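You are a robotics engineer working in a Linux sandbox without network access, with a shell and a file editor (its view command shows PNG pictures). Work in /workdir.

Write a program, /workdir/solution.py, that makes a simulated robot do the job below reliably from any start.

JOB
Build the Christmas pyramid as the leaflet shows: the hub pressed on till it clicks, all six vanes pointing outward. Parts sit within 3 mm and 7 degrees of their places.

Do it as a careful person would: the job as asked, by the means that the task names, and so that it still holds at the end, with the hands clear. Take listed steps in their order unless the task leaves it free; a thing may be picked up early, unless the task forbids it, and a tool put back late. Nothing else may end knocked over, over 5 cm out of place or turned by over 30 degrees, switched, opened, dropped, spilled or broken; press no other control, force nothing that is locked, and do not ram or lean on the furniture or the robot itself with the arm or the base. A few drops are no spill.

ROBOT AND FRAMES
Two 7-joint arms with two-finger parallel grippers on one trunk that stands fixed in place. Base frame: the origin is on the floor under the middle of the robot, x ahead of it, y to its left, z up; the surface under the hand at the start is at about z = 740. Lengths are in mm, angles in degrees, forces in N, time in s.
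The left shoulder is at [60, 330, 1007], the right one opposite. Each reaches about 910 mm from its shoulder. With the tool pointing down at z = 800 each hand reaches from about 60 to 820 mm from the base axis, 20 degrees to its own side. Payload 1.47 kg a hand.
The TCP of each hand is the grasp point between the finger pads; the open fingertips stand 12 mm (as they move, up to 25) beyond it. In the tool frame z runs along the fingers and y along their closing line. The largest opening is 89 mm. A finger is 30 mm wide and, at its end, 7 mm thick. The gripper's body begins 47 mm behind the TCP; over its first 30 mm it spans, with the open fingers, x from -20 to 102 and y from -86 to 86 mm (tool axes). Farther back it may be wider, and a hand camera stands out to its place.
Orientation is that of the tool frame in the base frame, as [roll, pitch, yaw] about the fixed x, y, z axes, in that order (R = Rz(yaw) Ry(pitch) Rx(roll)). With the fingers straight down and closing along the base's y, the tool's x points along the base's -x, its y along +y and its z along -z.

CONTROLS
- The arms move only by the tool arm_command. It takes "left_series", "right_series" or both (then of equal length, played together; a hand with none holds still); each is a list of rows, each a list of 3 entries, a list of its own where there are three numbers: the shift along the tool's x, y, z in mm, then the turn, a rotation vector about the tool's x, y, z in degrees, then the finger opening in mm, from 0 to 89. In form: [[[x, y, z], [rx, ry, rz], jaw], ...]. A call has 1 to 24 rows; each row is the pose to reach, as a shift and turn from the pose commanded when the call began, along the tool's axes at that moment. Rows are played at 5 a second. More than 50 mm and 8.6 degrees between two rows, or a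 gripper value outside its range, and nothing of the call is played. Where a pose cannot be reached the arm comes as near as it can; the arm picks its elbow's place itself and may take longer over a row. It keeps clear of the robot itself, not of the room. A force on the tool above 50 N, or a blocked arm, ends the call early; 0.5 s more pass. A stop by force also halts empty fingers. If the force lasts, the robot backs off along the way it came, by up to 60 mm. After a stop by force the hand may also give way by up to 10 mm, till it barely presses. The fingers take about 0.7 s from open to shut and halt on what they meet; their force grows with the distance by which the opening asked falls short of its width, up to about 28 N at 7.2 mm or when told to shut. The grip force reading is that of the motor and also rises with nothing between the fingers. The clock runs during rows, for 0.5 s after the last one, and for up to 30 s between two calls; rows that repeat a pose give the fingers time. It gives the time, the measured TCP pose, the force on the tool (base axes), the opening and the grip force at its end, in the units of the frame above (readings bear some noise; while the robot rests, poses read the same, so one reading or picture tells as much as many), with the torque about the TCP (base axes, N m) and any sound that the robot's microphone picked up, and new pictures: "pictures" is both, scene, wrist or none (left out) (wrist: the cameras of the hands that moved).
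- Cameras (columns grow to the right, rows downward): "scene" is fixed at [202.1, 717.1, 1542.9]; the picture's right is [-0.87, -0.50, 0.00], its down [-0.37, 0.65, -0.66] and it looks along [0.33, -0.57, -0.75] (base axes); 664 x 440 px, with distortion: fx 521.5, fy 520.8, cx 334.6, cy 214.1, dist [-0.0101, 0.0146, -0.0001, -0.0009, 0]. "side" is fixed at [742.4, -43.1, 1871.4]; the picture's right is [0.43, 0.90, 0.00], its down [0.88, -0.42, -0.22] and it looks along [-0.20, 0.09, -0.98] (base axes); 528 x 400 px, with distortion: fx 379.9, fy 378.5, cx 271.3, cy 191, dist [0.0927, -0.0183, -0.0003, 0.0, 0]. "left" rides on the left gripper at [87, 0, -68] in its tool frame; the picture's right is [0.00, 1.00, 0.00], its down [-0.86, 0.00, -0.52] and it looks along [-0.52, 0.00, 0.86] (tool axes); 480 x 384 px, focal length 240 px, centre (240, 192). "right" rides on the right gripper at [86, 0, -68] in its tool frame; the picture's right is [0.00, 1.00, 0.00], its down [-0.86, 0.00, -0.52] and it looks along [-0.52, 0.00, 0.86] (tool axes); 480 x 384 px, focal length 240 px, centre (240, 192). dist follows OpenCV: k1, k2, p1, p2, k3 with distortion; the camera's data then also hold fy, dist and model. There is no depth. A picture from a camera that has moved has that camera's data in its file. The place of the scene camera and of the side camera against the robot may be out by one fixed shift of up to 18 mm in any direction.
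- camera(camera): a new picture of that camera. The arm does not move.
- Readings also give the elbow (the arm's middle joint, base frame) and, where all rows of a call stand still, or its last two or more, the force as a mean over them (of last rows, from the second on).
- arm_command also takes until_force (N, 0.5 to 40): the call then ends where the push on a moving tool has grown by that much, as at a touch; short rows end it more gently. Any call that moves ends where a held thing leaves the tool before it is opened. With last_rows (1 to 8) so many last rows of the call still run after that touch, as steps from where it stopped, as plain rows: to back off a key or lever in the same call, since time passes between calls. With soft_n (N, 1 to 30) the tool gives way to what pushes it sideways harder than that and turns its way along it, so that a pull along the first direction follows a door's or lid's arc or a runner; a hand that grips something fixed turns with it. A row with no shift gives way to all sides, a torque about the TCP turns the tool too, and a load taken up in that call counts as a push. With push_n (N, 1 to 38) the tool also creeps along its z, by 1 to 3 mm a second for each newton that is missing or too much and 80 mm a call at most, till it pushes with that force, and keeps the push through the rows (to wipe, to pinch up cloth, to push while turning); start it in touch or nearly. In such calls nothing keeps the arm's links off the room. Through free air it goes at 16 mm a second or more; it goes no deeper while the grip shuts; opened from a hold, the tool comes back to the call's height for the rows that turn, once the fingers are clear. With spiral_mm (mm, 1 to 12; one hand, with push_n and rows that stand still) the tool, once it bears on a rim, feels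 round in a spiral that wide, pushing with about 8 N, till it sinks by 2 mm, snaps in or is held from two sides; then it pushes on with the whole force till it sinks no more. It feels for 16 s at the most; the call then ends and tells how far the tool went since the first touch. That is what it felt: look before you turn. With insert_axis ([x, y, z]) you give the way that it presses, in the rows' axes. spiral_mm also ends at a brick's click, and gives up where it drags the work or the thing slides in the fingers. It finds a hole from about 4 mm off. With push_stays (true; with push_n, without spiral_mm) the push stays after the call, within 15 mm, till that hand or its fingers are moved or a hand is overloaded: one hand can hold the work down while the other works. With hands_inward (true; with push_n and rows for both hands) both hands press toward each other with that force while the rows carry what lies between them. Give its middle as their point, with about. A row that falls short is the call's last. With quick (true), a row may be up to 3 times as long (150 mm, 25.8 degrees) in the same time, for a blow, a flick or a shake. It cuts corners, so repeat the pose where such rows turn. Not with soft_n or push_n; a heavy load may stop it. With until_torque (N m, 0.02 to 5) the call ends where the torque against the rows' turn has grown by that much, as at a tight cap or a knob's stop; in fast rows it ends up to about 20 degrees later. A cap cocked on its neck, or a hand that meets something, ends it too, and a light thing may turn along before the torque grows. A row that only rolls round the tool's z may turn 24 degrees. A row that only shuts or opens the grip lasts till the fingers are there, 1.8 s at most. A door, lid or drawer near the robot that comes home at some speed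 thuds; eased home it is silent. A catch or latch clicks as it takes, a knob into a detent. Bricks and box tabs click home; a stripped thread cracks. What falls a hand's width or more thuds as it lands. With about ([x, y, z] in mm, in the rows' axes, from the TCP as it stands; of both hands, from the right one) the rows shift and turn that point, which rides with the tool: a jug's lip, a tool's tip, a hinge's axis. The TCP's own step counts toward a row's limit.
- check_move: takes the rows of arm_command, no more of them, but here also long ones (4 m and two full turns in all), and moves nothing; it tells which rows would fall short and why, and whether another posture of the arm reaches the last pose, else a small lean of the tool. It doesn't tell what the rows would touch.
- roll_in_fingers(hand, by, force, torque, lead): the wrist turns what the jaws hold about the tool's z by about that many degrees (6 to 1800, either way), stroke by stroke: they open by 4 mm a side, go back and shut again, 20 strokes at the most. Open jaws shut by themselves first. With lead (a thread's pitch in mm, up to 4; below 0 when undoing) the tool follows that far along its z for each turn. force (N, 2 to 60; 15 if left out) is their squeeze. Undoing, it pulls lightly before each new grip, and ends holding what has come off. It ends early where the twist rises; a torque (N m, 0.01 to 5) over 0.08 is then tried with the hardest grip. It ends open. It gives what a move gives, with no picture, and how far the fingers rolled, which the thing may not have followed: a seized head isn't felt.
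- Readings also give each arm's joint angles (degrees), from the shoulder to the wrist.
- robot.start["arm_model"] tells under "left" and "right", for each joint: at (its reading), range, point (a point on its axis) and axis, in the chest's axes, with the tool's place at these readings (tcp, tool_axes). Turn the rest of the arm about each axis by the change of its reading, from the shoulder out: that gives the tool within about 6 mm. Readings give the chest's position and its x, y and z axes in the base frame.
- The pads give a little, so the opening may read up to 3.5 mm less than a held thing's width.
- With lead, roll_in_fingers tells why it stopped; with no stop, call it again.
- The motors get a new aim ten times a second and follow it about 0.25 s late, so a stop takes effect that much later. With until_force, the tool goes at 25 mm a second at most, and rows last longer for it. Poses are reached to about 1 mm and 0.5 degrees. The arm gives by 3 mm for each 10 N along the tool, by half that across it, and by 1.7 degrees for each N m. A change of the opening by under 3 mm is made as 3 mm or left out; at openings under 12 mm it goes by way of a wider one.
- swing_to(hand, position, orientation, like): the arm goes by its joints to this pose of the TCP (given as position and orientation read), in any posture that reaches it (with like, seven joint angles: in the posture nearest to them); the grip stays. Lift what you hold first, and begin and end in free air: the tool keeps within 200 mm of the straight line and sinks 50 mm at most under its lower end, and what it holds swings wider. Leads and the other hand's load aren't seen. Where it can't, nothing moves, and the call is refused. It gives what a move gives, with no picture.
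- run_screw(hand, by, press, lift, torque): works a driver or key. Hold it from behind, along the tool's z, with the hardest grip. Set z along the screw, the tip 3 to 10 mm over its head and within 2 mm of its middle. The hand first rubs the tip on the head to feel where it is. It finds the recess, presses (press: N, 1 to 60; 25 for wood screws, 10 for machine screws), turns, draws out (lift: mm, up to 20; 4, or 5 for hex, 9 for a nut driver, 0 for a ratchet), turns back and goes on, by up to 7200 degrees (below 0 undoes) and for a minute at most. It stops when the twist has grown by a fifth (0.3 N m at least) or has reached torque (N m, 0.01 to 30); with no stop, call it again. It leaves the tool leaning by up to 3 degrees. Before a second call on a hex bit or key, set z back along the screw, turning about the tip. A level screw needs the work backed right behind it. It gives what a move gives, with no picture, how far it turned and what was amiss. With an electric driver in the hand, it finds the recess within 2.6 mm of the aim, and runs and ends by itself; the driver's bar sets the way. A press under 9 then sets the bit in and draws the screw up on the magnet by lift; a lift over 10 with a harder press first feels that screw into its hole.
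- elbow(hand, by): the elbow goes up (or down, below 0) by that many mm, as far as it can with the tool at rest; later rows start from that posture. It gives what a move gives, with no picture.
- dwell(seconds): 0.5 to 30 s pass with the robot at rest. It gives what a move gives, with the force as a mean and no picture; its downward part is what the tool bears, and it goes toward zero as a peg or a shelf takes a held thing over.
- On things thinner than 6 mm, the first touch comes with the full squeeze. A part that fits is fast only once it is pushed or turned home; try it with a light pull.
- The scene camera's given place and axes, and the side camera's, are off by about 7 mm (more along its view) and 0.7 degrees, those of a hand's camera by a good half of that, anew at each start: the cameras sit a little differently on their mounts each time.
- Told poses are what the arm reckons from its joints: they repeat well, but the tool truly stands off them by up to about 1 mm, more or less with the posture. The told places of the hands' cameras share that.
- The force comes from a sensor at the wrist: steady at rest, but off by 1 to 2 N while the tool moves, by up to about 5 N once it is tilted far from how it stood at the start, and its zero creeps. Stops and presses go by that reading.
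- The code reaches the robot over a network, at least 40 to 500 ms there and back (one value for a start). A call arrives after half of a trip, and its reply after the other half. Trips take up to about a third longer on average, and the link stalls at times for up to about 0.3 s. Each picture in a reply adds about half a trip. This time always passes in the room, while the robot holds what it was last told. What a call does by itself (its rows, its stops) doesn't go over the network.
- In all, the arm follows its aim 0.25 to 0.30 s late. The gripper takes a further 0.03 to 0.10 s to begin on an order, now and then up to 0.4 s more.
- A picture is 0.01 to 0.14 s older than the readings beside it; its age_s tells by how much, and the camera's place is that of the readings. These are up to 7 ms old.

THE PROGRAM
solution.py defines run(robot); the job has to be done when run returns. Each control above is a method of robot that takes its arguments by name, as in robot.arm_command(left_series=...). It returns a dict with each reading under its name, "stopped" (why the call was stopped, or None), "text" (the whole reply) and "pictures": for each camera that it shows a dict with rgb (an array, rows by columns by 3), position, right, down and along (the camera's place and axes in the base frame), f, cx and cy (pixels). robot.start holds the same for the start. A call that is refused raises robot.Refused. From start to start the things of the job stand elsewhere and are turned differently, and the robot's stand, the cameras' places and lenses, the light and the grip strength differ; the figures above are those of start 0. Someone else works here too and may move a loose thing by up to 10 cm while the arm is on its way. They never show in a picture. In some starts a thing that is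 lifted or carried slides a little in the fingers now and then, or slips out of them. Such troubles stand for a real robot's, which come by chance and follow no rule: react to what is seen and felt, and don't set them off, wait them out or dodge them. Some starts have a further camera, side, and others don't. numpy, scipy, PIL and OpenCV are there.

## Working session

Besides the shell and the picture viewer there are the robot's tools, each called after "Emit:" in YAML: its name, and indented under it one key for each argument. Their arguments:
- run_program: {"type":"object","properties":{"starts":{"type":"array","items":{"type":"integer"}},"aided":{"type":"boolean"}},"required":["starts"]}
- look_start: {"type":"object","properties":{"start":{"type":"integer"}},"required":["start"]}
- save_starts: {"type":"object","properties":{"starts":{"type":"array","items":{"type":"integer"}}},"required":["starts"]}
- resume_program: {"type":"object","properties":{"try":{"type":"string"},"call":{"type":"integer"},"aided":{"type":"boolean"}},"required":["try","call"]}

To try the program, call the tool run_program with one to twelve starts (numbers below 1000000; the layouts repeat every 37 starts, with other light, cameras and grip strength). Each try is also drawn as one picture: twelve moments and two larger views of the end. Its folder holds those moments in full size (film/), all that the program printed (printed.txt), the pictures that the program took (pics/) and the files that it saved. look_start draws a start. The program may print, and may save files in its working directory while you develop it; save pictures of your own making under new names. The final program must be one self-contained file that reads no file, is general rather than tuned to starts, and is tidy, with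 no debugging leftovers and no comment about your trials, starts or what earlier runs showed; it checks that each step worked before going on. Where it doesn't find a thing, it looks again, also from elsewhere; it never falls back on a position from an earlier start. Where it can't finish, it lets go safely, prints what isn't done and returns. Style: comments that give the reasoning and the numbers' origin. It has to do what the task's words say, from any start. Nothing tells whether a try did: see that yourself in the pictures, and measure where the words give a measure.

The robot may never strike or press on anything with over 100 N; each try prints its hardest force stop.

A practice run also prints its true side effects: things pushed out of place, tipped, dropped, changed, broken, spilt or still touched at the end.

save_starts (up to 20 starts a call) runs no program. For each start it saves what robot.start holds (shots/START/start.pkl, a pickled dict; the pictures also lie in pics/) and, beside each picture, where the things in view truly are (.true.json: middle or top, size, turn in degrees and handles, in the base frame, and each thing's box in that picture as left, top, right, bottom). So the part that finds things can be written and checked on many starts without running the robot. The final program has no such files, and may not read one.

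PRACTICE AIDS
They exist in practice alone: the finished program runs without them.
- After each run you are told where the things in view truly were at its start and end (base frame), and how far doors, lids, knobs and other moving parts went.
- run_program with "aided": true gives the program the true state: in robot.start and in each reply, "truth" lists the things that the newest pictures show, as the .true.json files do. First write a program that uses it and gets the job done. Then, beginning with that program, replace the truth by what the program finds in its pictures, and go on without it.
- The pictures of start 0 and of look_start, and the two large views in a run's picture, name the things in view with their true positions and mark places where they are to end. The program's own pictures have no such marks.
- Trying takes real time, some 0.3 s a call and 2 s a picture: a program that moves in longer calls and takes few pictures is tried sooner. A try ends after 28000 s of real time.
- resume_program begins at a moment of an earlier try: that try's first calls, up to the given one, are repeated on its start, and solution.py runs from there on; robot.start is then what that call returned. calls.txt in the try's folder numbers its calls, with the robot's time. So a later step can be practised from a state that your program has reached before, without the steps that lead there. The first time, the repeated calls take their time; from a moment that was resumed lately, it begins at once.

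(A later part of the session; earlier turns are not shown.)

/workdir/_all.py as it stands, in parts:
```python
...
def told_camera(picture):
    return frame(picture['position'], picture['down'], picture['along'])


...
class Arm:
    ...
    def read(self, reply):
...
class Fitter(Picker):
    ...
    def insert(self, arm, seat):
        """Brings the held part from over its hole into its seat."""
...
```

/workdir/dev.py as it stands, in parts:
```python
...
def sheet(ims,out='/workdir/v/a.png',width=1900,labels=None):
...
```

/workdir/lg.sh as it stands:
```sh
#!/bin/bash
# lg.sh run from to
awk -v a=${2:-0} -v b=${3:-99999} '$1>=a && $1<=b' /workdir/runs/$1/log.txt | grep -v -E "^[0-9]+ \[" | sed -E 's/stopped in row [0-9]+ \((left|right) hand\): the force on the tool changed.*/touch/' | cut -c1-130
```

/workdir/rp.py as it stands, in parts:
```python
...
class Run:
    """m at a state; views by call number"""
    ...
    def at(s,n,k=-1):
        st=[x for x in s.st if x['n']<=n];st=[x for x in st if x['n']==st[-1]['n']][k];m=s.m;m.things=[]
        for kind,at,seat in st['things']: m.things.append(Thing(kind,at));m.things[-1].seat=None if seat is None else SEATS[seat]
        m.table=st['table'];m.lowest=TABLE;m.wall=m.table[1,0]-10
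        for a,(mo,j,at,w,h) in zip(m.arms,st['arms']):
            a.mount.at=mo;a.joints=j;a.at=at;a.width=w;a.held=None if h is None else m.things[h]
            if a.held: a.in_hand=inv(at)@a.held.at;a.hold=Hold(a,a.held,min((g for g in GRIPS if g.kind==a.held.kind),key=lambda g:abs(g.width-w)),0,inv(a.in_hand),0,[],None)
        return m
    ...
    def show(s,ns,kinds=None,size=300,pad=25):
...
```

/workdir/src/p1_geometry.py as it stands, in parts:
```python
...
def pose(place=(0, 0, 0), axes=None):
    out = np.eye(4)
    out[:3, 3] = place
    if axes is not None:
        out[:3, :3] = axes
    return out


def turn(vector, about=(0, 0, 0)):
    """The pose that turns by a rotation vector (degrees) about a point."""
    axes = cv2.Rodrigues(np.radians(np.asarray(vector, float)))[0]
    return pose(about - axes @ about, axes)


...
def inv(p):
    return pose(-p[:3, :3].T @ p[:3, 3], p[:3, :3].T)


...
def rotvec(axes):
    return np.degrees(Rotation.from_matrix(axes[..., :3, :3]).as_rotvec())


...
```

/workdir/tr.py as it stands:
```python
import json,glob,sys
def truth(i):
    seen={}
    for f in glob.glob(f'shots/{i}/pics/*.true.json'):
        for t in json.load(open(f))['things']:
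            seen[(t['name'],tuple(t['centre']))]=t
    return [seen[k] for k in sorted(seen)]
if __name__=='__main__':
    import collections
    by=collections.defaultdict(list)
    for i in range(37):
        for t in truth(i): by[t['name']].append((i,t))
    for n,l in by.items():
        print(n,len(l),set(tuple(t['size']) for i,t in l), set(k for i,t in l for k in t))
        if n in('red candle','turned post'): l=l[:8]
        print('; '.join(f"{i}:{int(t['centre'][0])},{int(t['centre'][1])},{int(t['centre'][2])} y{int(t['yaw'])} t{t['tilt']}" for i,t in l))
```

View /workdir/v/a.png

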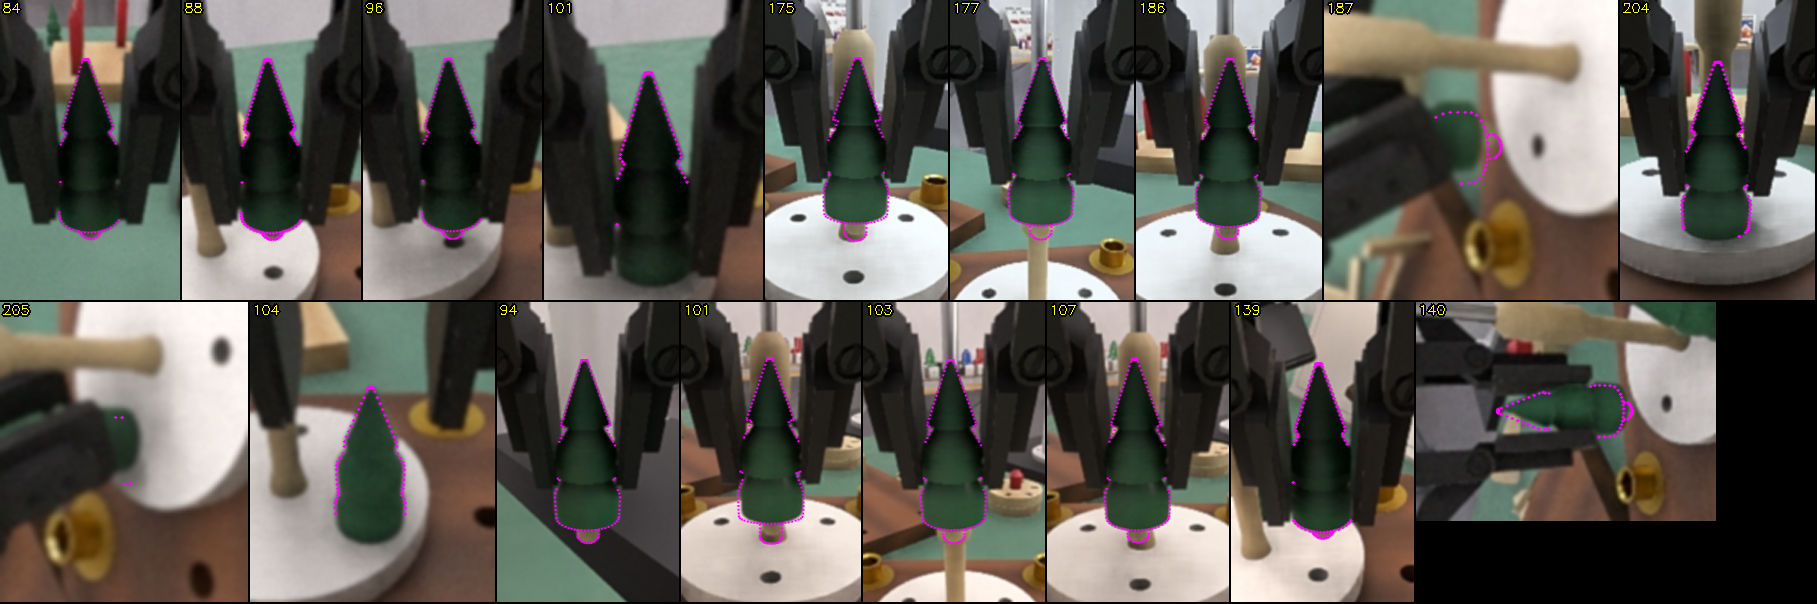

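```bash
cd /workdir; export OMP_NUM_THREADS=1 OPENBLAS_NUM_THREADS=1; ./lg.sh 012_start9 | grep -E "MISHAP|!|t=|search|found|seated|deliver|taker|pinch|lay" | grep -v touch | awk '$1>280 || /MISHAP|search/' | cut -c1-110; cat > /tmp/a.py <<'E'
import sys;sys.path.insert(0,'/workdir')
from rp import *
R=Run('012_start22');ims,l=R.show([323,379,385,403],kinds=['bar','spindle','post'],pad=10,size=560)
sheet(ims,labels=l)
E
python /tmp/a.py
```

```text
215 MISHAP the fir is not in its seat
215 search ['fir']
336 MISHAP the fir does not find its hole
338 deliver 1.5 rw21l15t17(0.0,0.0)-rw21l15t20(0.0,1.5)
368 seated merit 0.39 [ 0.7 1.2 -0.8] [ 1.9 -1.5 -0. ]
376 seated merit 0.40 [ 0.1 0.9 -0.6] [0.5 1.1 0. ]
376 post t=484 cpu 70 0.9 lw21l-15t15(0.0,0.1)-lw21l-15t15(0.0,0.7) [546. 411. 822.] tilt 0
389 pinch width 20.8 of 21.0 [ 0.9 0.3 -0.5]
392 deliver 0.7 lw21l-15t14(0.0,0.0)-lw21l-15t14(0.0,0.7)
424 seated merit 0.93 [-0.5 -0. 0.2] [-0. 0. 0.]
424 post t=543 cpu 74 0.8 lw21l-15t15(0.0,0.1)-lw21l-15t15(0.0,0.7) [555. 352. 822.] tilt 0
437 pinch width 20.8 of 21.0 [ 0.7 0.7 -0.8]
440 deliver 0.8 lw21l-15t15(0.0,0.0)-lw21l-15t13(0.0,0.8)
471 MISHAP the post has slid in the fingers
473 deliver 0.8 lw21l-15t14(0.0,0.0)-lw21l-15t19(0.0,0.8)
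476 MISHAP something is no longer where it was
478 deliver 0.8 lw21l-15t14(0.0,0.0)-lw21l-15t19(0.0,0.8)
509 seated merit 0.12 [ 4.4 0.3 -1.7] [0.2 0.1 0. ]
519 seated merit 0.10 [ 4.4 0.3 -1.7] [0.2 0.1 0. ]
519 MISHAP the post is not in its seat
519 search ['post', 'candle']
528 found; missing []
528 post t=697 cpu 114 2.4 rw21l-15t75(0.1,1.5)-rw21l-15t15(0.1,0.8) [389. 173. 776.] tilt 90
540 pinch width 20.8 of 21.0 [-0.3 -0.1 -0.4]
543 deliver 0.7 rw21l-15t75(0.0,0.0)-rw21l-15t15(0.0,0.7)
574 seated merit 0.93 [-0. 0.2 -0.5] [ 0.2 -0.1 -0. ]
574 bar t=756 cpu 119 5.5 rw28l0t2(1.8,3.0)-rw28l0t0(1.8,0.7) [329. 128. 748.] tilt 2
579 bar t=763 cpu 121 6.4 rw28l0t1(1.8,3.9)-rw28l0t0(1.8,0.7) [319. 130. 748.] tilt 1
587 pinch width 28.2 of 28.0 [-0.5 -0.6 0.7]
590 deliver 1.1 rw28l0t1(0.0,0.0)-rw28l0t2(0.0,1.1)
594 MISHAP something is no longer where it was
596 deliver 1.0 rw28l0t1(0.0,0.0)-rw28l0t3(0.0,1.0)
644 seated merit 0.93 [-0.8 -0.8 -0.6] [-2.4 -0.1 -0.1]
644 search ['candle']
649 found; missing []
649 candle t=860 cpu 138 0.7 lw14l-15t15(0.1,0.1)-lw14l-15t15(0.1,0.5) [427. 453. 781.] tilt 0
662 pinch width 14.1 of 13.8 [ 1.3 0.3 -0.6]
665 deliver 0.5 lw14l-15t15(0.0,0.0)-lw14l-15t17(0.0,0.5)
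701 seated merit 0.81 [-1.2 0.2 3. ] [-0.1 -1.9 0. ]
701 candle t=931 cpu 143 0.6 lw14l-15t15(0.1,0.1)-lw14l-15t15(0.1,0.5) [481. 462. 781.] tilt 0
714 pinch width 14.1 of 13.8 [ 2. 0.2 -0.7]
717 deliver 0.7 lw14l-15t15(0.0,0.0)-lw14l-15t15(0.0,0.7)
739 seated merit 0.73 [-5.8 -0.1 3. ] [-0.2 2.9 -0. ]
746 seated merit 0.89 [0. 0.1 2. ] [ 0.2 0. -0. ]
746 candle t=991 cpu 150 1.0 lw14l-30t30(0.1,0.2)-lw14l-30t30(0.1,0.7) [436. 393. 782.] tilt 0
760 pinch width 14.1 of 13.8 [ 1.1 0.4 -0.5]
763 deliver 0.5 lw14l-30t31(0.0,0.0)-lw14l-30t31(0.0,0.5)
771 MISHAP the candle has slid in the fingers
773 deliver 0.8 lw14l-30t28(0.0,0.0)-lw14l-30t25(0.0,0.8)
783 MISHAP the candle has slid in the fingers
784 deliver 0.5 lw14l-30t25(0.0,0.0)-lw14l-30t30(0.0,0.5)
837 MISHAP the candle has slid in the fingers
```

View /workdir/v/a.png

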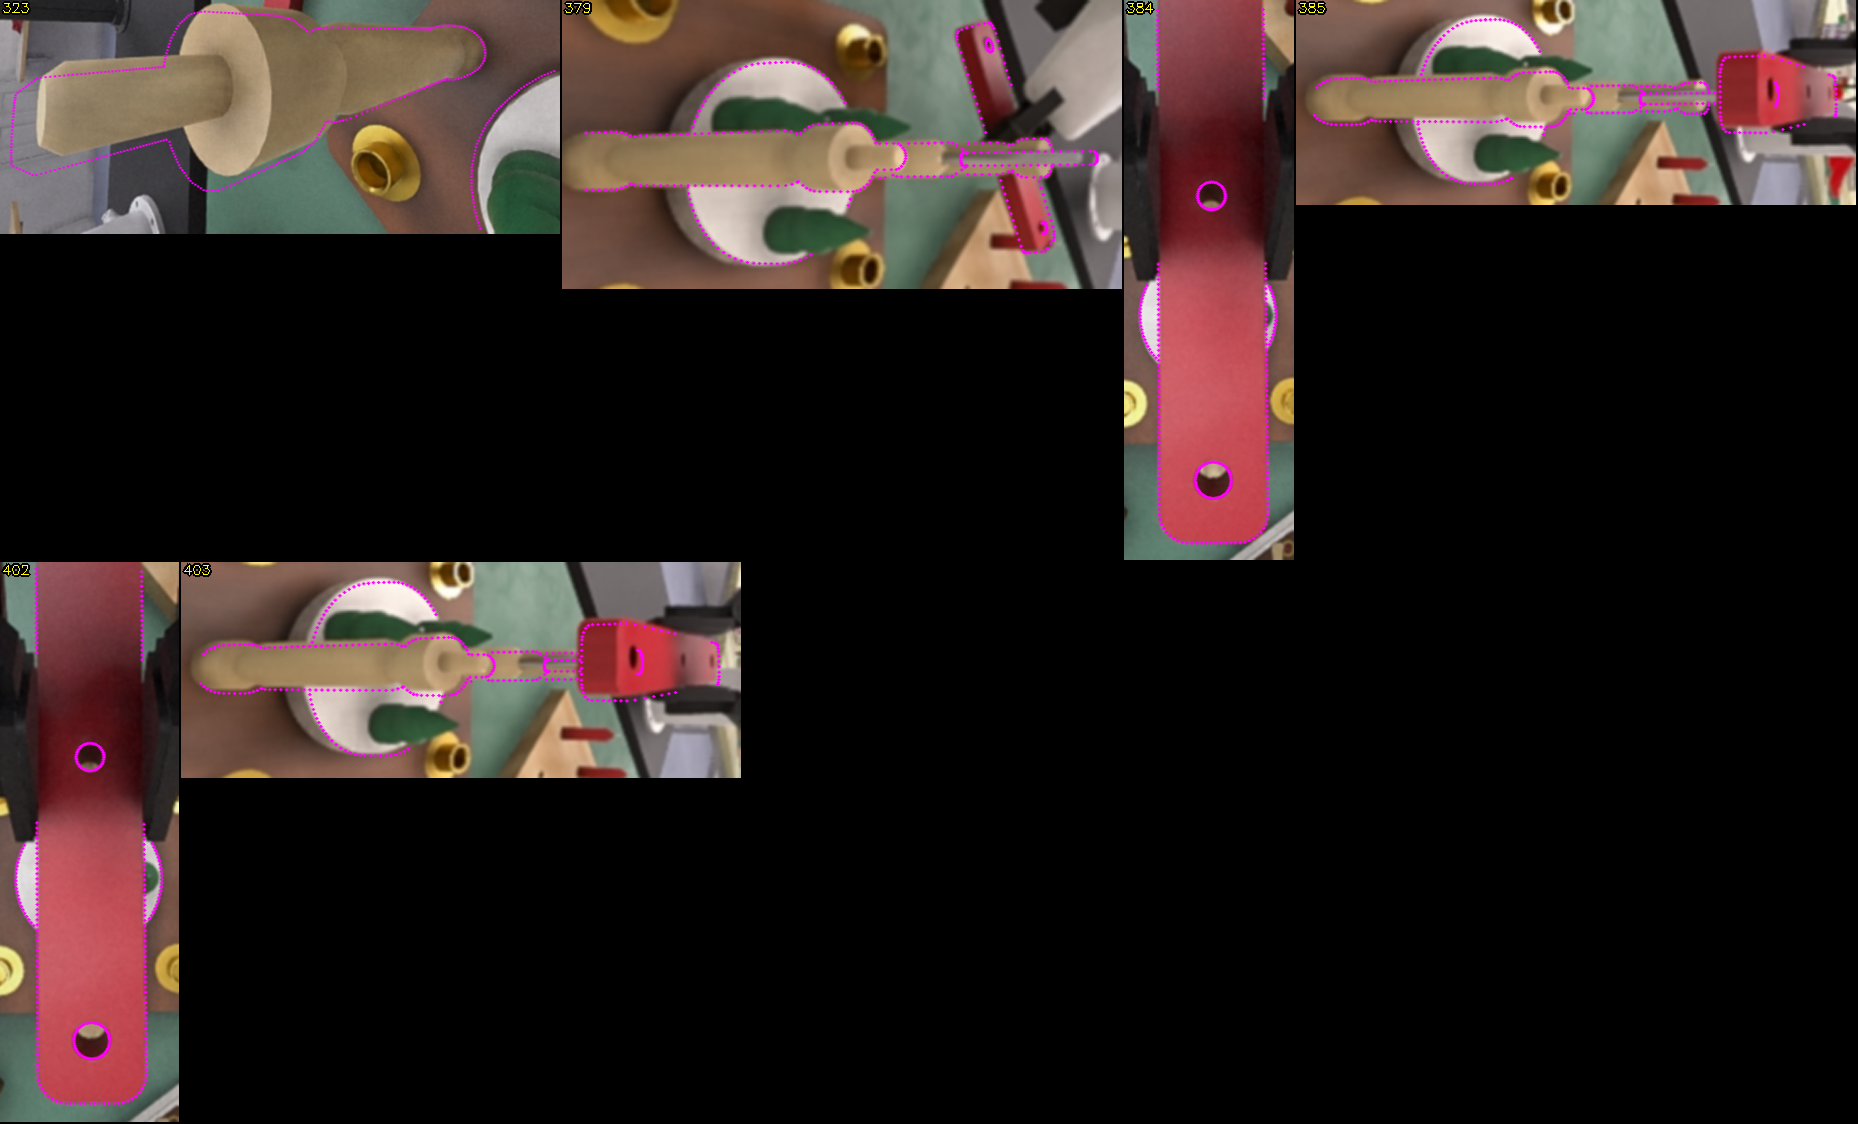

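```bash
cd /workdir; export OMP_NUM_THREADS=1 OPENBLAS_NUM_THREADS=1; cat > /tmp/a.py <<'E'
import sys;sys.path.insert(0,'/workdir')
from rp import *
R=Run('012_start22');m=R.m
print([k for k in R.rec[54][2]],R.rec[54][:2])
for n in list(range(44,76))+list(range(276,297)):
    name,k,r,_=R.rec[n]
    if name=='camera':
        s=k['camera'];a=m.arms[s=='right'];T=told_camera(r['pictures'][s])@inv(a.told_mount)
        print(n,'cam',s[0],np.round(T[:3,3]-a.at[:3,3],2),np.round(rotvec(inv(a.at)@T),2),r['pictures'][s].get('age_s'))
    else:
        s=k.get('hand') or ('left' if 'left_series' in k else 'right');a=m.arms[s=='right'];was=a.at
        for b in m.arms: b.read(r)
        if name=='arm_command':
            row=k[s+'_series'][-1];G=was@pose(row[0])@turn(row[1]);print(n,'rows',len(k[s+'_series']),s[0],'asked',np.round(G[:3,3]-was[:3,3],2),'left',np.round(a.at[:3,3]-G[:3,3],2),np.round(rotvec(inv(G)@a.at),2))
        else: print(n,name)
E
python /tmp/a.py | tr -s ' '
```

```text
['stopped', 'text', 'taken', 'pictures'] ('camera', {'camera': 'left'})
44 rows 2 l asked [0. 0. 0.] left [ 53.5 -154. -163.2] [-19.92 5.38 25.37]
45 rows 7 l asked [ 0. -0. 20.] left [0.3 0.6 0. ] [-0. -0.2 0. ]
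46 rows 3 l asked [ 0. 0. 30.] left [0.3 0.2 0.1] [ 0. 0.1 -0. ]
47 cam l [ 0.39 0.18 -0.2 ] [-0.06 -0.03 0. ] 0.095
48 swing_to
49 dwell
50 cam r [ 0.54 -1.61 -0.6 ] [ 0.06 -0.06 0.08] 0.08
51 swing_to
52 dwell
53 rows 4 l asked [ 0.56 -1.52 -25.28] left [-0.36 -0.08 -0.92] [ 0.01 -0.12 0.01]
54 cam l [0.38 0.11 0.38] [-0.02 -0.03 0.01] 0.103
55 cam r [ 0.45 -1.31 -0.46] [ 0.07 -0.07 0.1 ] 0.1
56 rows 6 l asked [ 0.37 1.91 -16.85] left [ 0.23 -0.11 0.85] [0.11 0.25 0.01]
57 rows 2 l asked [-0.23 0.11 -0.85] left [ 0.13 -0.11 -0.35] [0.11 0.25 0.01]
58 rows 2 l asked [-0.13 0.11 0.35] left [0.73 0.09 0.35] [-0.25 -0.25 -0.25]
59 cam l [ 0.17 -0.07 -0.23] [-0.08 0.06 0.07] 0.076
60 cam r [ 0.55 -1.31 -0.46] [ 0.07 -0.07 0.1 ] 0.099
61 rows 2 l asked [-0.61 0.06 0.34] left [-0.59 0.54 -0.64] [ 0.13 -0.14 0.01]
62 rows 2 l asked [ 0.59 -0.54 0.64] left [ 0.31 -0.36 0.06] [ 0.13 -0.14 0.01]
63 rows 2 l asked [-0.31 0.36 -0.06] left [ 0.41 -0.26 0.46] [-0.12 0.36 0.44]
64 cam l [0.53 0.09 0.15] [-0. 0.01 0.07] 0.081
65 cam r [ 0.45 -1.31 -0.46] [ 0.07 -0.07 0.1 ] 0.074
66 rows 2 l asked [-0.45 0.03 -0.86] left [-0.45 0.27 -0.34] [-0.11 -0.2 -0.27]
67 rows 2 l asked [ 0.45 -0.27 0.34] left [ 0.15 -0.33 0.06] [-0.21 -0.2 -0.27]
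68 rows 2 l asked [-0.15 0.33 -0.06] left [ 0.05 -0.13 -0.54] [0.05 0.3 0.51]
69 cam l [0.28 0.17 0.69] [-0.07 -0.04 -0.02] 0.083
70 cam r [ 0.55 -1.3 -0.47] [ 0.07 -0.07 0.1 ] 0.099
71 rows 24 l asked [ 0. 0. -22.45] left [-0.4 0.4 3.05] [-0.05 -0. -0.09]
72 cam l [ 0.21 -0.14 -0.03] [-0.03 -0.01 0.05] 0.08
73 cam r [ 0.45 -1.31 -0.46] [ 0.07 -0.07 0.1 ] 0.076
74 rows 2 l asked [0. 0. 0.] left [0. 0. 0.] [0. 0. 0.]
75 rows 8 l asked [15.48 19.16 43.51] left [ 0.32 -0.06 0.29] [0. 0. 0.]
276 cam r [-59.03 47.08 -8.2 ] [ 15.86 5.64 -124.88] 0.097
277 swing_to
278 dwell
279 rows 4 l asked [ 1.88 -0.18 -24.84] left [-0.18 0.38 0.54] [-0.01 0.3 0.02]
280 cam l [ 0.48 0.17 -0.45] [-0.08 0.02 0.01] 0.094
281 cam r [ 1.07 -0.52 0.6 ] [0.02 0. 0.09] 0.098
282 rows 6 l asked [ -0.49 0.98 -18.66] left [-0.11 -0.68 -0.34] [-0.09 0.09 0. ]
283 rows 2 l asked [0.11 0.68 0.34] left [ 0.79 0.12 -0.14] [0.01 0.09 0. ]
284 rows 2 l asked [-0.79 -0.12 0.14] left [-0.81 -0.18 -0.24] [ 0.11 -0.41 0.01]
285 cam l [ 0.77 0.39 -0.17] [-0.06 0.02 0.03] 0.104
286 cam r [ 1.07 -0.52 0.6 ] [0.02 0. 0.09] 0.094
287 rows 2 l asked [0.96 0.67 0.15] left [-0.06 0.23 0.75] [-0.15 0.17 -0.06]
288 rows 2 l asked [ 0.06 -0.23 -0.75] left [-0.26 0.23 -0.55] [-0.15 0.17 -0.06]
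289 rows 2 l asked [ 0.26 -0.23 0.55] left [ 0.54 -0.47 -0.75] [ 0.02 -0.32 0.04]
290 cam l [0.7 0.4 0.97] [-0.06 -0. -0.01] 0.089
291 cam r [ 1.07 -0.52 0.6 ] [0.02 0. 0.09] 0.076
292 rows 2 l asked [-0.35 -0.35 -0.9 ] left [0.35 0.35 0.6 ] [ 0.12 -0.05 0.03]
293 rows 2 l asked [-0.35 -0.35 -0.6 ] left [-0.35 -0.45 0.2 ] [ 0.02 -0.05 0.03]
294 rows 2 l asked [ 0.35 0.45 -0.2 ] left [0.35 0.45 0. ] [ 0.12 -0.05 0.03]
295 cam l [ 0.49 0.39 -0.33] [-0.07 0. -0. ] 0.091
296 cam r [ 1.07 -0.62 0.6 ] [0.02 0. 0.09] 0.101
```

```bash
cd /workdir && ls && wc -l src/*.py && cat mk.sh && cat lg.sh && cat ed.py
```

```text
__pycache__
_all.py
cal.py
cal2.py
calib.pkl
calib2.pkl
calib3.pkl
data.py
dev.py
ed.py
fake.py
fing.py
kin0.py
lg.sh
lib0.py
mk.sh
mont.py
od.py
pics
rec.py
rect.py
redo.py
rp.py
runs
shots
solution.py
src
start0
sw.py
t1.py
t2.py
t3.py
t4.py
t5.py
tr.py
tune.py
v
worlds
x_meet.py
x_orbit.py
x_survey.py
    19 src/p0_head.py
   206 src/p1_geometry.py
   122 src/p2_models.py
   288 src/p3_vision.py
   251 src/p3b_search.py
   219 src/p4_arm.py
   252 src/p5_motion.py
   268 src/p6_stock.py
   434 src/p7_plan.py
   445 src/p8_skills.py
  2504 total
#!/bin/bash
# usage: mk.sh [extra.py ...]  -> solution.py with the recorder
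cd /workdir; cat src/p*.py "$@" rec.py > solution.py; python -m py_compile solution.py
#!/bin/bash
# lg.sh run from to
awk -v a=${2:-0} -v b=${3:-99999} '$1>=a && $1<=b' /workdir/runs/$1/log.txt | grep -v -E "^[0-9]+ \[" | sed -E 's/stopped in row [0-9]+ \((left|right) hand\): the force on the tool changed.*/touch/' | cut -c1-130
def sub(f,*pairs):
    f='/workdir/src/'+f if '/' not in f else f
    s=open(f).read()
    for a,b in pairs:
        assert s.count(a)==1,(f,a,s.count(a))
        s=s.replace(a,b)
    open(f,'w').write(s)
def span(f,a,b,new):
    """replaces from the start of a to the start of b (or the end)"""
    f='/workdir/src/'+f;s=open(f).read();assert s.count(a)==1,(a,s.count(a));i=s.index(a);j=s.index(b,i+1) if b else len(s)
    open(f,'w').write(s[:i]+new+s[j:])
```

```bash
cd /workdir && cat src/p0_head.py src/p1_geometry.py src/p2_models.py
```

```text
"""Builds the Christmas pyramid in the leaflet's order with two arms.

Every part has a small model of convex pieces. The same models serve to find the parts in the
hand cameras' pictures, to measure their poses by their edges, and to keep the arms clear of them.
A part is measured, gripped, measured again in the fingers together with the hole that it goes
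into (the free hand looks from the side), lowered by feel, and then checked where it sits.

Lengths are in mm, angles in degrees, forces in N. A pose is a 4 x 4 matrix.
"""
import heapq
import itertools
from functools import cached_property, lru_cache

import cv2
import numpy as np
from scipy import ndimage
from scipy.spatial import ConvexHull, cKDTree
from scipy.spatial.transform import Rotation


# ---------------------------------------------------------------------------------------------
# Poses
# ---------------------------------------------------------------------------------------------

X, Y, Z = np.eye(3)
TABLE = 740.0  # height of the table top, from the task


def unit(v):
    v = np.asarray(v, float)
    return v / np.maximum(np.linalg.norm(v, axis=-1, keepdims=True), 1e-12)


def norm(v):
    return np.linalg.norm(v, axis=-1)


def heading(degrees):
    return np.array([np.cos(np.radians(degrees)), np.sin(np.radians(degrees)), 0.0])


def azimuth(v):
    return np.degrees(np.arctan2(v[1], v[0]))


def pose(place=(0, 0, 0), axes=None):
    out = np.eye(4)
    out[:3, 3] = place
    if axes is not None:
        out[:3, :3] = axes
    return out


def turn(vector, about=(0, 0, 0)):
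    """The pose that turns by a rotation vector (degrees) about a point."""
    axes = cv2.Rodrigues(np.radians(np.asarray(vector, float)))[0]
    return pose(about - axes @ about, axes)


def turn_onto(a, b, about=(0, 0, 0)):
    """The least turn that brings direction a onto direction b."""
    cross = np.cross(unit(a), unit(b))
    return turn(unit(cross) * np.degrees(np.arctan2(norm(cross), unit(a) @ unit(b))), about)


def frame(place, y, z):
    """The pose with the given z axis, and its y axis as near to the given one as can be."""
    z = unit(z)
    x = unit(np.cross(y, z))
    return pose(place, np.c_[x, np.cross(z, x), z])


def squared(p):
    """The pose with its axes made square again, since rounding errors grow from product to product."""
    return frame(p[:3, 3], p[:3, 1], p[:3, 2])


def inv(p):
    return pose(-p[:3, :3].T @ p[:3, 3], p[:3, :3].T)


def apply(p, points):
    return np.asarray(points, float) @ p[:3, :3].T + p[:3, 3]


def rotvec(axes):
    return np.degrees(Rotation.from_matrix(axes[..., :3, :3]).as_rotvec())


def angle(a, b):
    return np.degrees(np.arccos(np.clip(unit(a) @ unit(b), -1, 1)))


def apart(a, b):
    """Distance and angle between two poses."""
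    return norm(a[:3, 3] - b[:3, 3]), norm(rotvec(a[:3, :3].T @ b[:3, :3]))


def between(a, b, share):
    out = a @ turn(share * rotvec(a[:3, :3].T @ b[:3, :3]))
    out[:3, 3] = a[:3, 3] + share * (b[:3, 3] - a[:3, 3])
    return out


# ---------------------------------------------------------------------------------------------
# Shapes
# ---------------------------------------------------------------------------------------------

WOOD, BROWN, RED, GREEN, WHITE, BRASS, BLACK, STEEL, CLOTH, HOLE = range(10)


class Shape:
    """Convex pieces, each given as (corners, colour), and the outlines of holes in flat faces."""

    def __init__(self, pieces, holes=()):
        self.corners = [np.asarray(corners, float) for corners, _ in pieces]
        self.colours = np.array([colour for _, colour in pieces])
        self.points = np.vstack(self.corners)
        self.bounds = np.array([self.points.min(0), self.points.max(0)])
        self.middle = self.bounds.mean(0)
        self.radius = norm(self.points - self.middle).max()
        self.hulls = [ConvexHull(corners) for corners in self.corners]
        planes, edges, self.first_plane = [], [], []
        for k, hull in enumerate(self.hulls):
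            faces, face_of = np.unique(hull.equations.round(5), axis=0, return_inverse=True)
            first = sum(map(len, planes))
            self.first_plane.append(first)
            planes.append(faces)
            face_of = face_of.ravel()
            one, corner = np.nonzero(face_of[:, None] < face_of[hull.neighbors])
            ends = [hull.points[hull.simplices[one, (corner + i) % 3]] for i in (1, 2)]
            edges.append((*ends, first + face_of[one], first + face_of[hull.neighbors[one, corner]],
                          np.full(len(one), k)))
        self.planes = np.vstack(planes)
        self.edge_a, self.edge_b, self.face_a, self.face_b, self.piece = map(np.concatenate, zip(*edges))
        self.centres = np.array([corners.mean(0) for corners in self.corners])
        self.holes = list(holes)

    @cached_property
    def skin(self):
        """Points on the surface, close enough that no finger fits between them."""
        spacing = 6.0 if self.radius > 120 else 2.5
        found = [self.points]
        for hull in self.hulls:
            for a, b, c in hull.points[hull.simplices]:
                n = int(max(norm(b - a), norm(c - a), norm(c - b)) / spacing * 1.5) + 1
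                u, v = np.nonzero(np.tri(n + 1, dtype=bool)[::-1])
                found.append(a + np.outer(u / n, b - a) + np.outer(v / n, c - a))
        found = np.vstack(found)
        return found[np.unique(np.round(found / spacing), axis=0, return_index=True)[1]]

    def gaps(self, points):
        """Distance of each point from each piece: below 0 inside, never too large outside."""
        heights = self.planes[:, :3] @ points.T + self.planes[:, 3:]
        return np.transpose([piece.max(0) for piece in np.split(heights, self.first_plane[1:])])

    def near(self, at, columns, reach, mirrored=False):
        """Those of the points (given as columns) within reach of the shape's box at a pose, in its frame."""
        local = at[:3, :3].T @ columns - (at[:3, 3] @ at[:3, :3])[:, None]
        if mirrored:
            local[1] = np.abs(local[1])
        keep = True
        for row, low, high in zip(local, *self.bounds):
            keep = keep & (row > low - reach) & (row < high + reach)
        return local[:, keep].T, keep

    def entries(self, eye, points):
        """Where each ray enters each piece (0 at the eye, 1 at its point); infinite if it misses."""
        rate = (points - eye) @ self.planes[:, :3].T
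        rate[np.abs(rate) < 1e-9] = 1e-9
        at = -(self.planes[:, :3] @ eye + self.planes[:, 3]) / rate
        enter = np.maximum.reduceat(np.where(rate < 0, at, -np.inf), self.first_plane, 1)
        leave = np.minimum.reduceat(np.where(rate > 0, at, np.inf), self.first_plane, 1)
        return np.where((enter < leave) & (leave > 0), enter, np.inf)


def ring(radius, z, centre=(0, 0), sides=16):
    turns = np.linspace(0, 2 * np.pi, sides, endpoint=False)
    return np.c_[centre[0] + radius * np.cos(turns), centre[1] + radius * np.sin(turns), np.full(sides, z)]


def lathe(*profile, centre=(0, 0)):
    """Corners of a turned piece from its (radius, height) profile."""
    sides = 40 if max(r for r, _ in profile) > 15 else 20
    return np.vstack([ring(r, z, centre, sides) for r, z in profile])


def box(xs, ys, zs):
    return np.array(list(itertools.product(xs, ys, zs)), float)


def slab(half_x, half_y, rounding, zs):
    """Corners of a plate with rounded corners."""
    arc = ring(rounding, 0, sides=20)
    arc = turn(9 * Z)[:3, :3].dot(arc.T).T / np.cos(np.radians(9))
    outline = arc + np.sign(arc) * [half_x - rounding, half_y - rounding, 0]
    return np.vstack([outline + z * Z for z in zs])


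def slot(place, yaw, half_x, half_y):
    corners = np.array([[1, 1, 0], [-1, 1, 0], [-1, -1, 0], [1, -1, 0]]) * [half_x, half_y, 0]
    return apply(pose(place) @ turn(yaw * Z), corners)



class Thing:
    """A thing on the table, where it is believed to be, and the views that showed it there."""

    def __init__(self, kind, at, views=()):
        self.kind, self.shape, self.at = kind, SHAPES[kind], at
        self.views = list(views)
        self.seat = None  # set once it is built in
        self.close = False  # whether it has been measured from close by

    @property
    def middle(self):
        return apply(self.at, self.shape.middle)

    @property
    def tilt(self):
        return angle(self.at[:3, 2], Z)

    def pieces(self):
        return [apply(self.at, corners) for corners in self.shape.corners]

# The kit, as measured in close-ups of the hand cameras. Each part's origin is the middle of its
# lowest face, and its z points up as it sits in the finished pyramid.
BASE_TOP, POST_X = 24.0, 74.0
CUPS = [(x * 64.2, y * 64.2) for x in (1, -1) for y in (1, -1)]
PLATTER_TOP, FIR_CIRCLE = 35.0, 33.0
HUB_TOP, SLOT_CIRCLE = 23.8, 23.6
BOARD_TOP = 20.0
BLADE = pose((0, 0, 28.0)) @ turn(35 * X)  # the blade's plane, in the vane


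def blade_corners():
    edge = [(4.0, 6.0)] + [(70 + 8 * np.sin(a), 8.9 + 8 * np.cos(a)) for a in np.radians([-9, 15, 40, 65, 90])]
    return apply(BLADE, [(x, side * y, z) for x, y in edge for side in (1, -1) for z in (1.2, -1.2)])


SHAPES = {
    'base': Shape([(slab(95, 90, 12, (1.8, BASE_TOP)), BROWN)]
                  + [(lathe((16.8, BASE_TOP), (16.8, BASE_TOP + 2.8), centre=c), BRASS) for c in CUPS]
                  + [(lathe((9.8, BASE_TOP), (9.8, 40), centre=c), BRASS) for c in CUPS],
                  [ring(r, BASE_TOP, (x, 0)) for x, r in ((0, 3.2), (POST_X, 6.3), (-POST_X, 6.3))]),
    'spindle': Shape([(lathe((2, 0), (3, 1), (3, 22)), STEEL),
                      (lathe((49, 22), (49, PLATTER_TOP)), WHITE),
                      (lathe((6.5, PLATTER_TOP), (5, 45)), WOOD),
                      (lathe((5, 45), (5, 82)), WOOD),
                      (lathe((5, 82), (7.9, 90), (7.9, 117), (4.2, 123)), WOOD),
                      (lathe((3, 123), (3, 185), (2, 186)), STEEL)],
                     [ring(4.3, PLATTER_TOP, FIR_CIRCLE * heading(a)) for a in (0, 120, 240)]),
    'fir': Shape([(lathe((2.8, 0.2), (3.9, 1.5), (3.9, 9.8)), WOOD),
                  (lathe((11.3, 9.8), (11.4, 17.8), (8.4, 25.3)), GREEN),
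                  (lathe((10.3, 25.3), (10.3, 33.3), (5.8, 41.8)), GREEN),
                  (lathe((7.8, 41.8), (0.8, 60)), GREEN)]),
    'post': Shape([(lathe((4.8, 0), (6, 1.5), (6, 17.1)), WOOD),
                   (lathe((10.6, 17.1), (10.6, 31), (7, 38)), WOOD),
                   (lathe((7, 38), (8.9, 45), (8.9, 110.6), (7, 117.6)), WOOD),
                   (lathe((7, 117.6), (10.6, 124.5), (10.6, 137.8)), WOOD),
                   (lathe((4, 137.8), (4, 153), (2.8, 154.4)), WOOD)]),
    'bar': Shape([(slab(90, 14, 7.8, (0, 16)), RED)],
                 [ring(r, z, (x, 0))[::way] for x, r in ((0, 3.7), (POST_X, 4.7), (-POST_X, 4.7))
                  for z, way in ((16, 1), (0, -1))]),
    'candle': Shape([(lathe((5.7, 0.3), (6.8, 1.5), (6.8, 63.2), (1.6, 72)), RED)]),
    'hub': Shape([(lathe((31.9, 0), (31.9, HUB_TOP)), WOOD),
                  (lathe((7.3, HUB_TOP), (7.3, 39.7), (2.3, 45.5)), RED)],
                 [slot(SLOT_CIRCLE * heading(a) + HUB_TOP * Z, a, 4.6, 3.1) for a in range(0, 360, 60)]),
    'vane': Shape([(np.vstack([box((-4.4, 4.4), (-2.9, 2.9), (1.5, 48)), box((-3.6, 3.6), (-2.1, 2.1), (0,))]), WOOD),
                   (blade_corners(), WOOD)]),
    'light board': Shape([(box((-140, 140), (-90, 90), (0, BOARD_TOP)), WOOD)]),
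    'dark board': Shape([(box((-135, 135), (-100, 100), (0, BOARD_TOP)), BROWN)]),
    # An A3 sheet that leans back by 30 degrees, and the foot behind it.
    'leaflet': Shape([(np.vstack([box((0, 5), (-210, 210), (0, 7)), box((148, 153), (-210, 210), (265,))]), WHITE),
                      (box((0, 190), (-210, 210), (0, 3)), WHITE)]),
}
# Where the light board holds the posts, and the dark board the vanes, with the depths of those holes.
POST_HOLES, POST_HOLE_DEPTH = [(5, 0), (5, -60)], 15.0
SLABS = ('base', 'light board', 'dark board', 'leaflet')


# The gripper, from the task's figures and from pictures that the hands took of their fingers.
def fingertip(opening):
    """How far the fingertips stand beyond the TCP: each finger swings on links 54 mm long."""
    return -29.3 + np.sqrt(54.4 ** 2 - (opening / 2 - 9.1) ** 2)


def finger_pieces(opening):
    """One finger's rubber pad, the plate under the pad, and the bracket behind that."""
    tip, y = fingertip(opening), opening * 0.5014 + 0.05
    return [apply(pose((0, y, tip - short - half_z)) @ turn(-90 * X), slab(half_x, half_z, rounding, ys))
            for half_x, half_z, rounding, short, ys in ((14.6, 18.5, 2.4, 1.4, (0, 2)),
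                                                        (16.2, 19.0, 4.5, 0.0, (2, 6.85)),
                                                        (8.1, 16.0, 4.0, 9.5, (6, 13.8)))]


def both_sides(pieces):
    return [corners * [1, side, 1] for side in (1, -1) for corners in pieces]


@lru_cache(maxsize=None)
def pads(opening):
    return Shape([(corners, BLACK) for corners in both_sides(finger_pieces(opening))])


def link_pieces(opening):
    """One finger's knuckle with its inner link, and the two legs of its outer link."""
    tip, y = fingertip(opening), opening / 2
    knuckle = box((-14.5, 14.5), (y + 2, y + 19), (tip - 53, tip - 38))
    elbow = box((-7.5, 7.5), (y + 28, min(y + 53, 62 + 0.55 * y)), (tip - 80, tip - 63))
    return [np.vstack([knuckle, box((-14.5, 14.5), (13, 27), (-75,))]),
            np.vstack([knuckle * [0.52, 1, 1], elbow]),
            np.vstack([elbow, box((-7.5, 7.5), (35,), (-100, -80))])]


@lru_cache(maxsize=None)
def links(opening):
    return Shape([(corners, BLACK) for corners in both_sides(link_pieces(opening))])


# The gripper's housing and flange, the box on its back, the camera's strut, and the camera.
HOUSING = Shape([(np.vstack([box((-20, 20), (-46, 46), (-45,)), box((-28, 28), (-51, 51), (-90,)),
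                             box((-38, 38), (-42, 42), (-150, -190))]), WHITE),
                 (box((-58, -25), (-15, 15), (-121, -80)), BLACK),
                 (np.vstack([box((35,), (-6, 6), (-127, -113)), box((86,), (-6, 6), (-95, -82))]), BLACK),
                 (apply(pose((93, 0, -81)) @ turn(-31 * Y), box((-15, 15), (-15, 15), (-15, 15))), BLACK)])




@lru_cache(maxsize=None)
def half_hand(opening):
    """The housing and one finger: the gripper is alike on both sides of its middle plane."""
    return Shape([(corners, BLACK) for corners in (*finger_pieces(opening), *link_pieces(opening), *HOUSING.corners)])


@lru_cache(maxsize=None)
def hand_corners(opening):
    """The gripper's corners, and how much farther than the fingertips each is to keep off."""
    corners = np.unique(np.vstack(both_sides([half_hand(opening).points])), axis=0)
    return corners, 4 * ramp(fingertip(opening) - corners[:, 2], 25, 60)


@lru_cache(maxsize=None)
def ball(radius):
    return Shape([(np.vstack([ring(radius * np.cos(a), radius * np.sin(a), sides=8) for a in (-1.2, -0.4, 0.4, 1.2)]), WHITE)])
```

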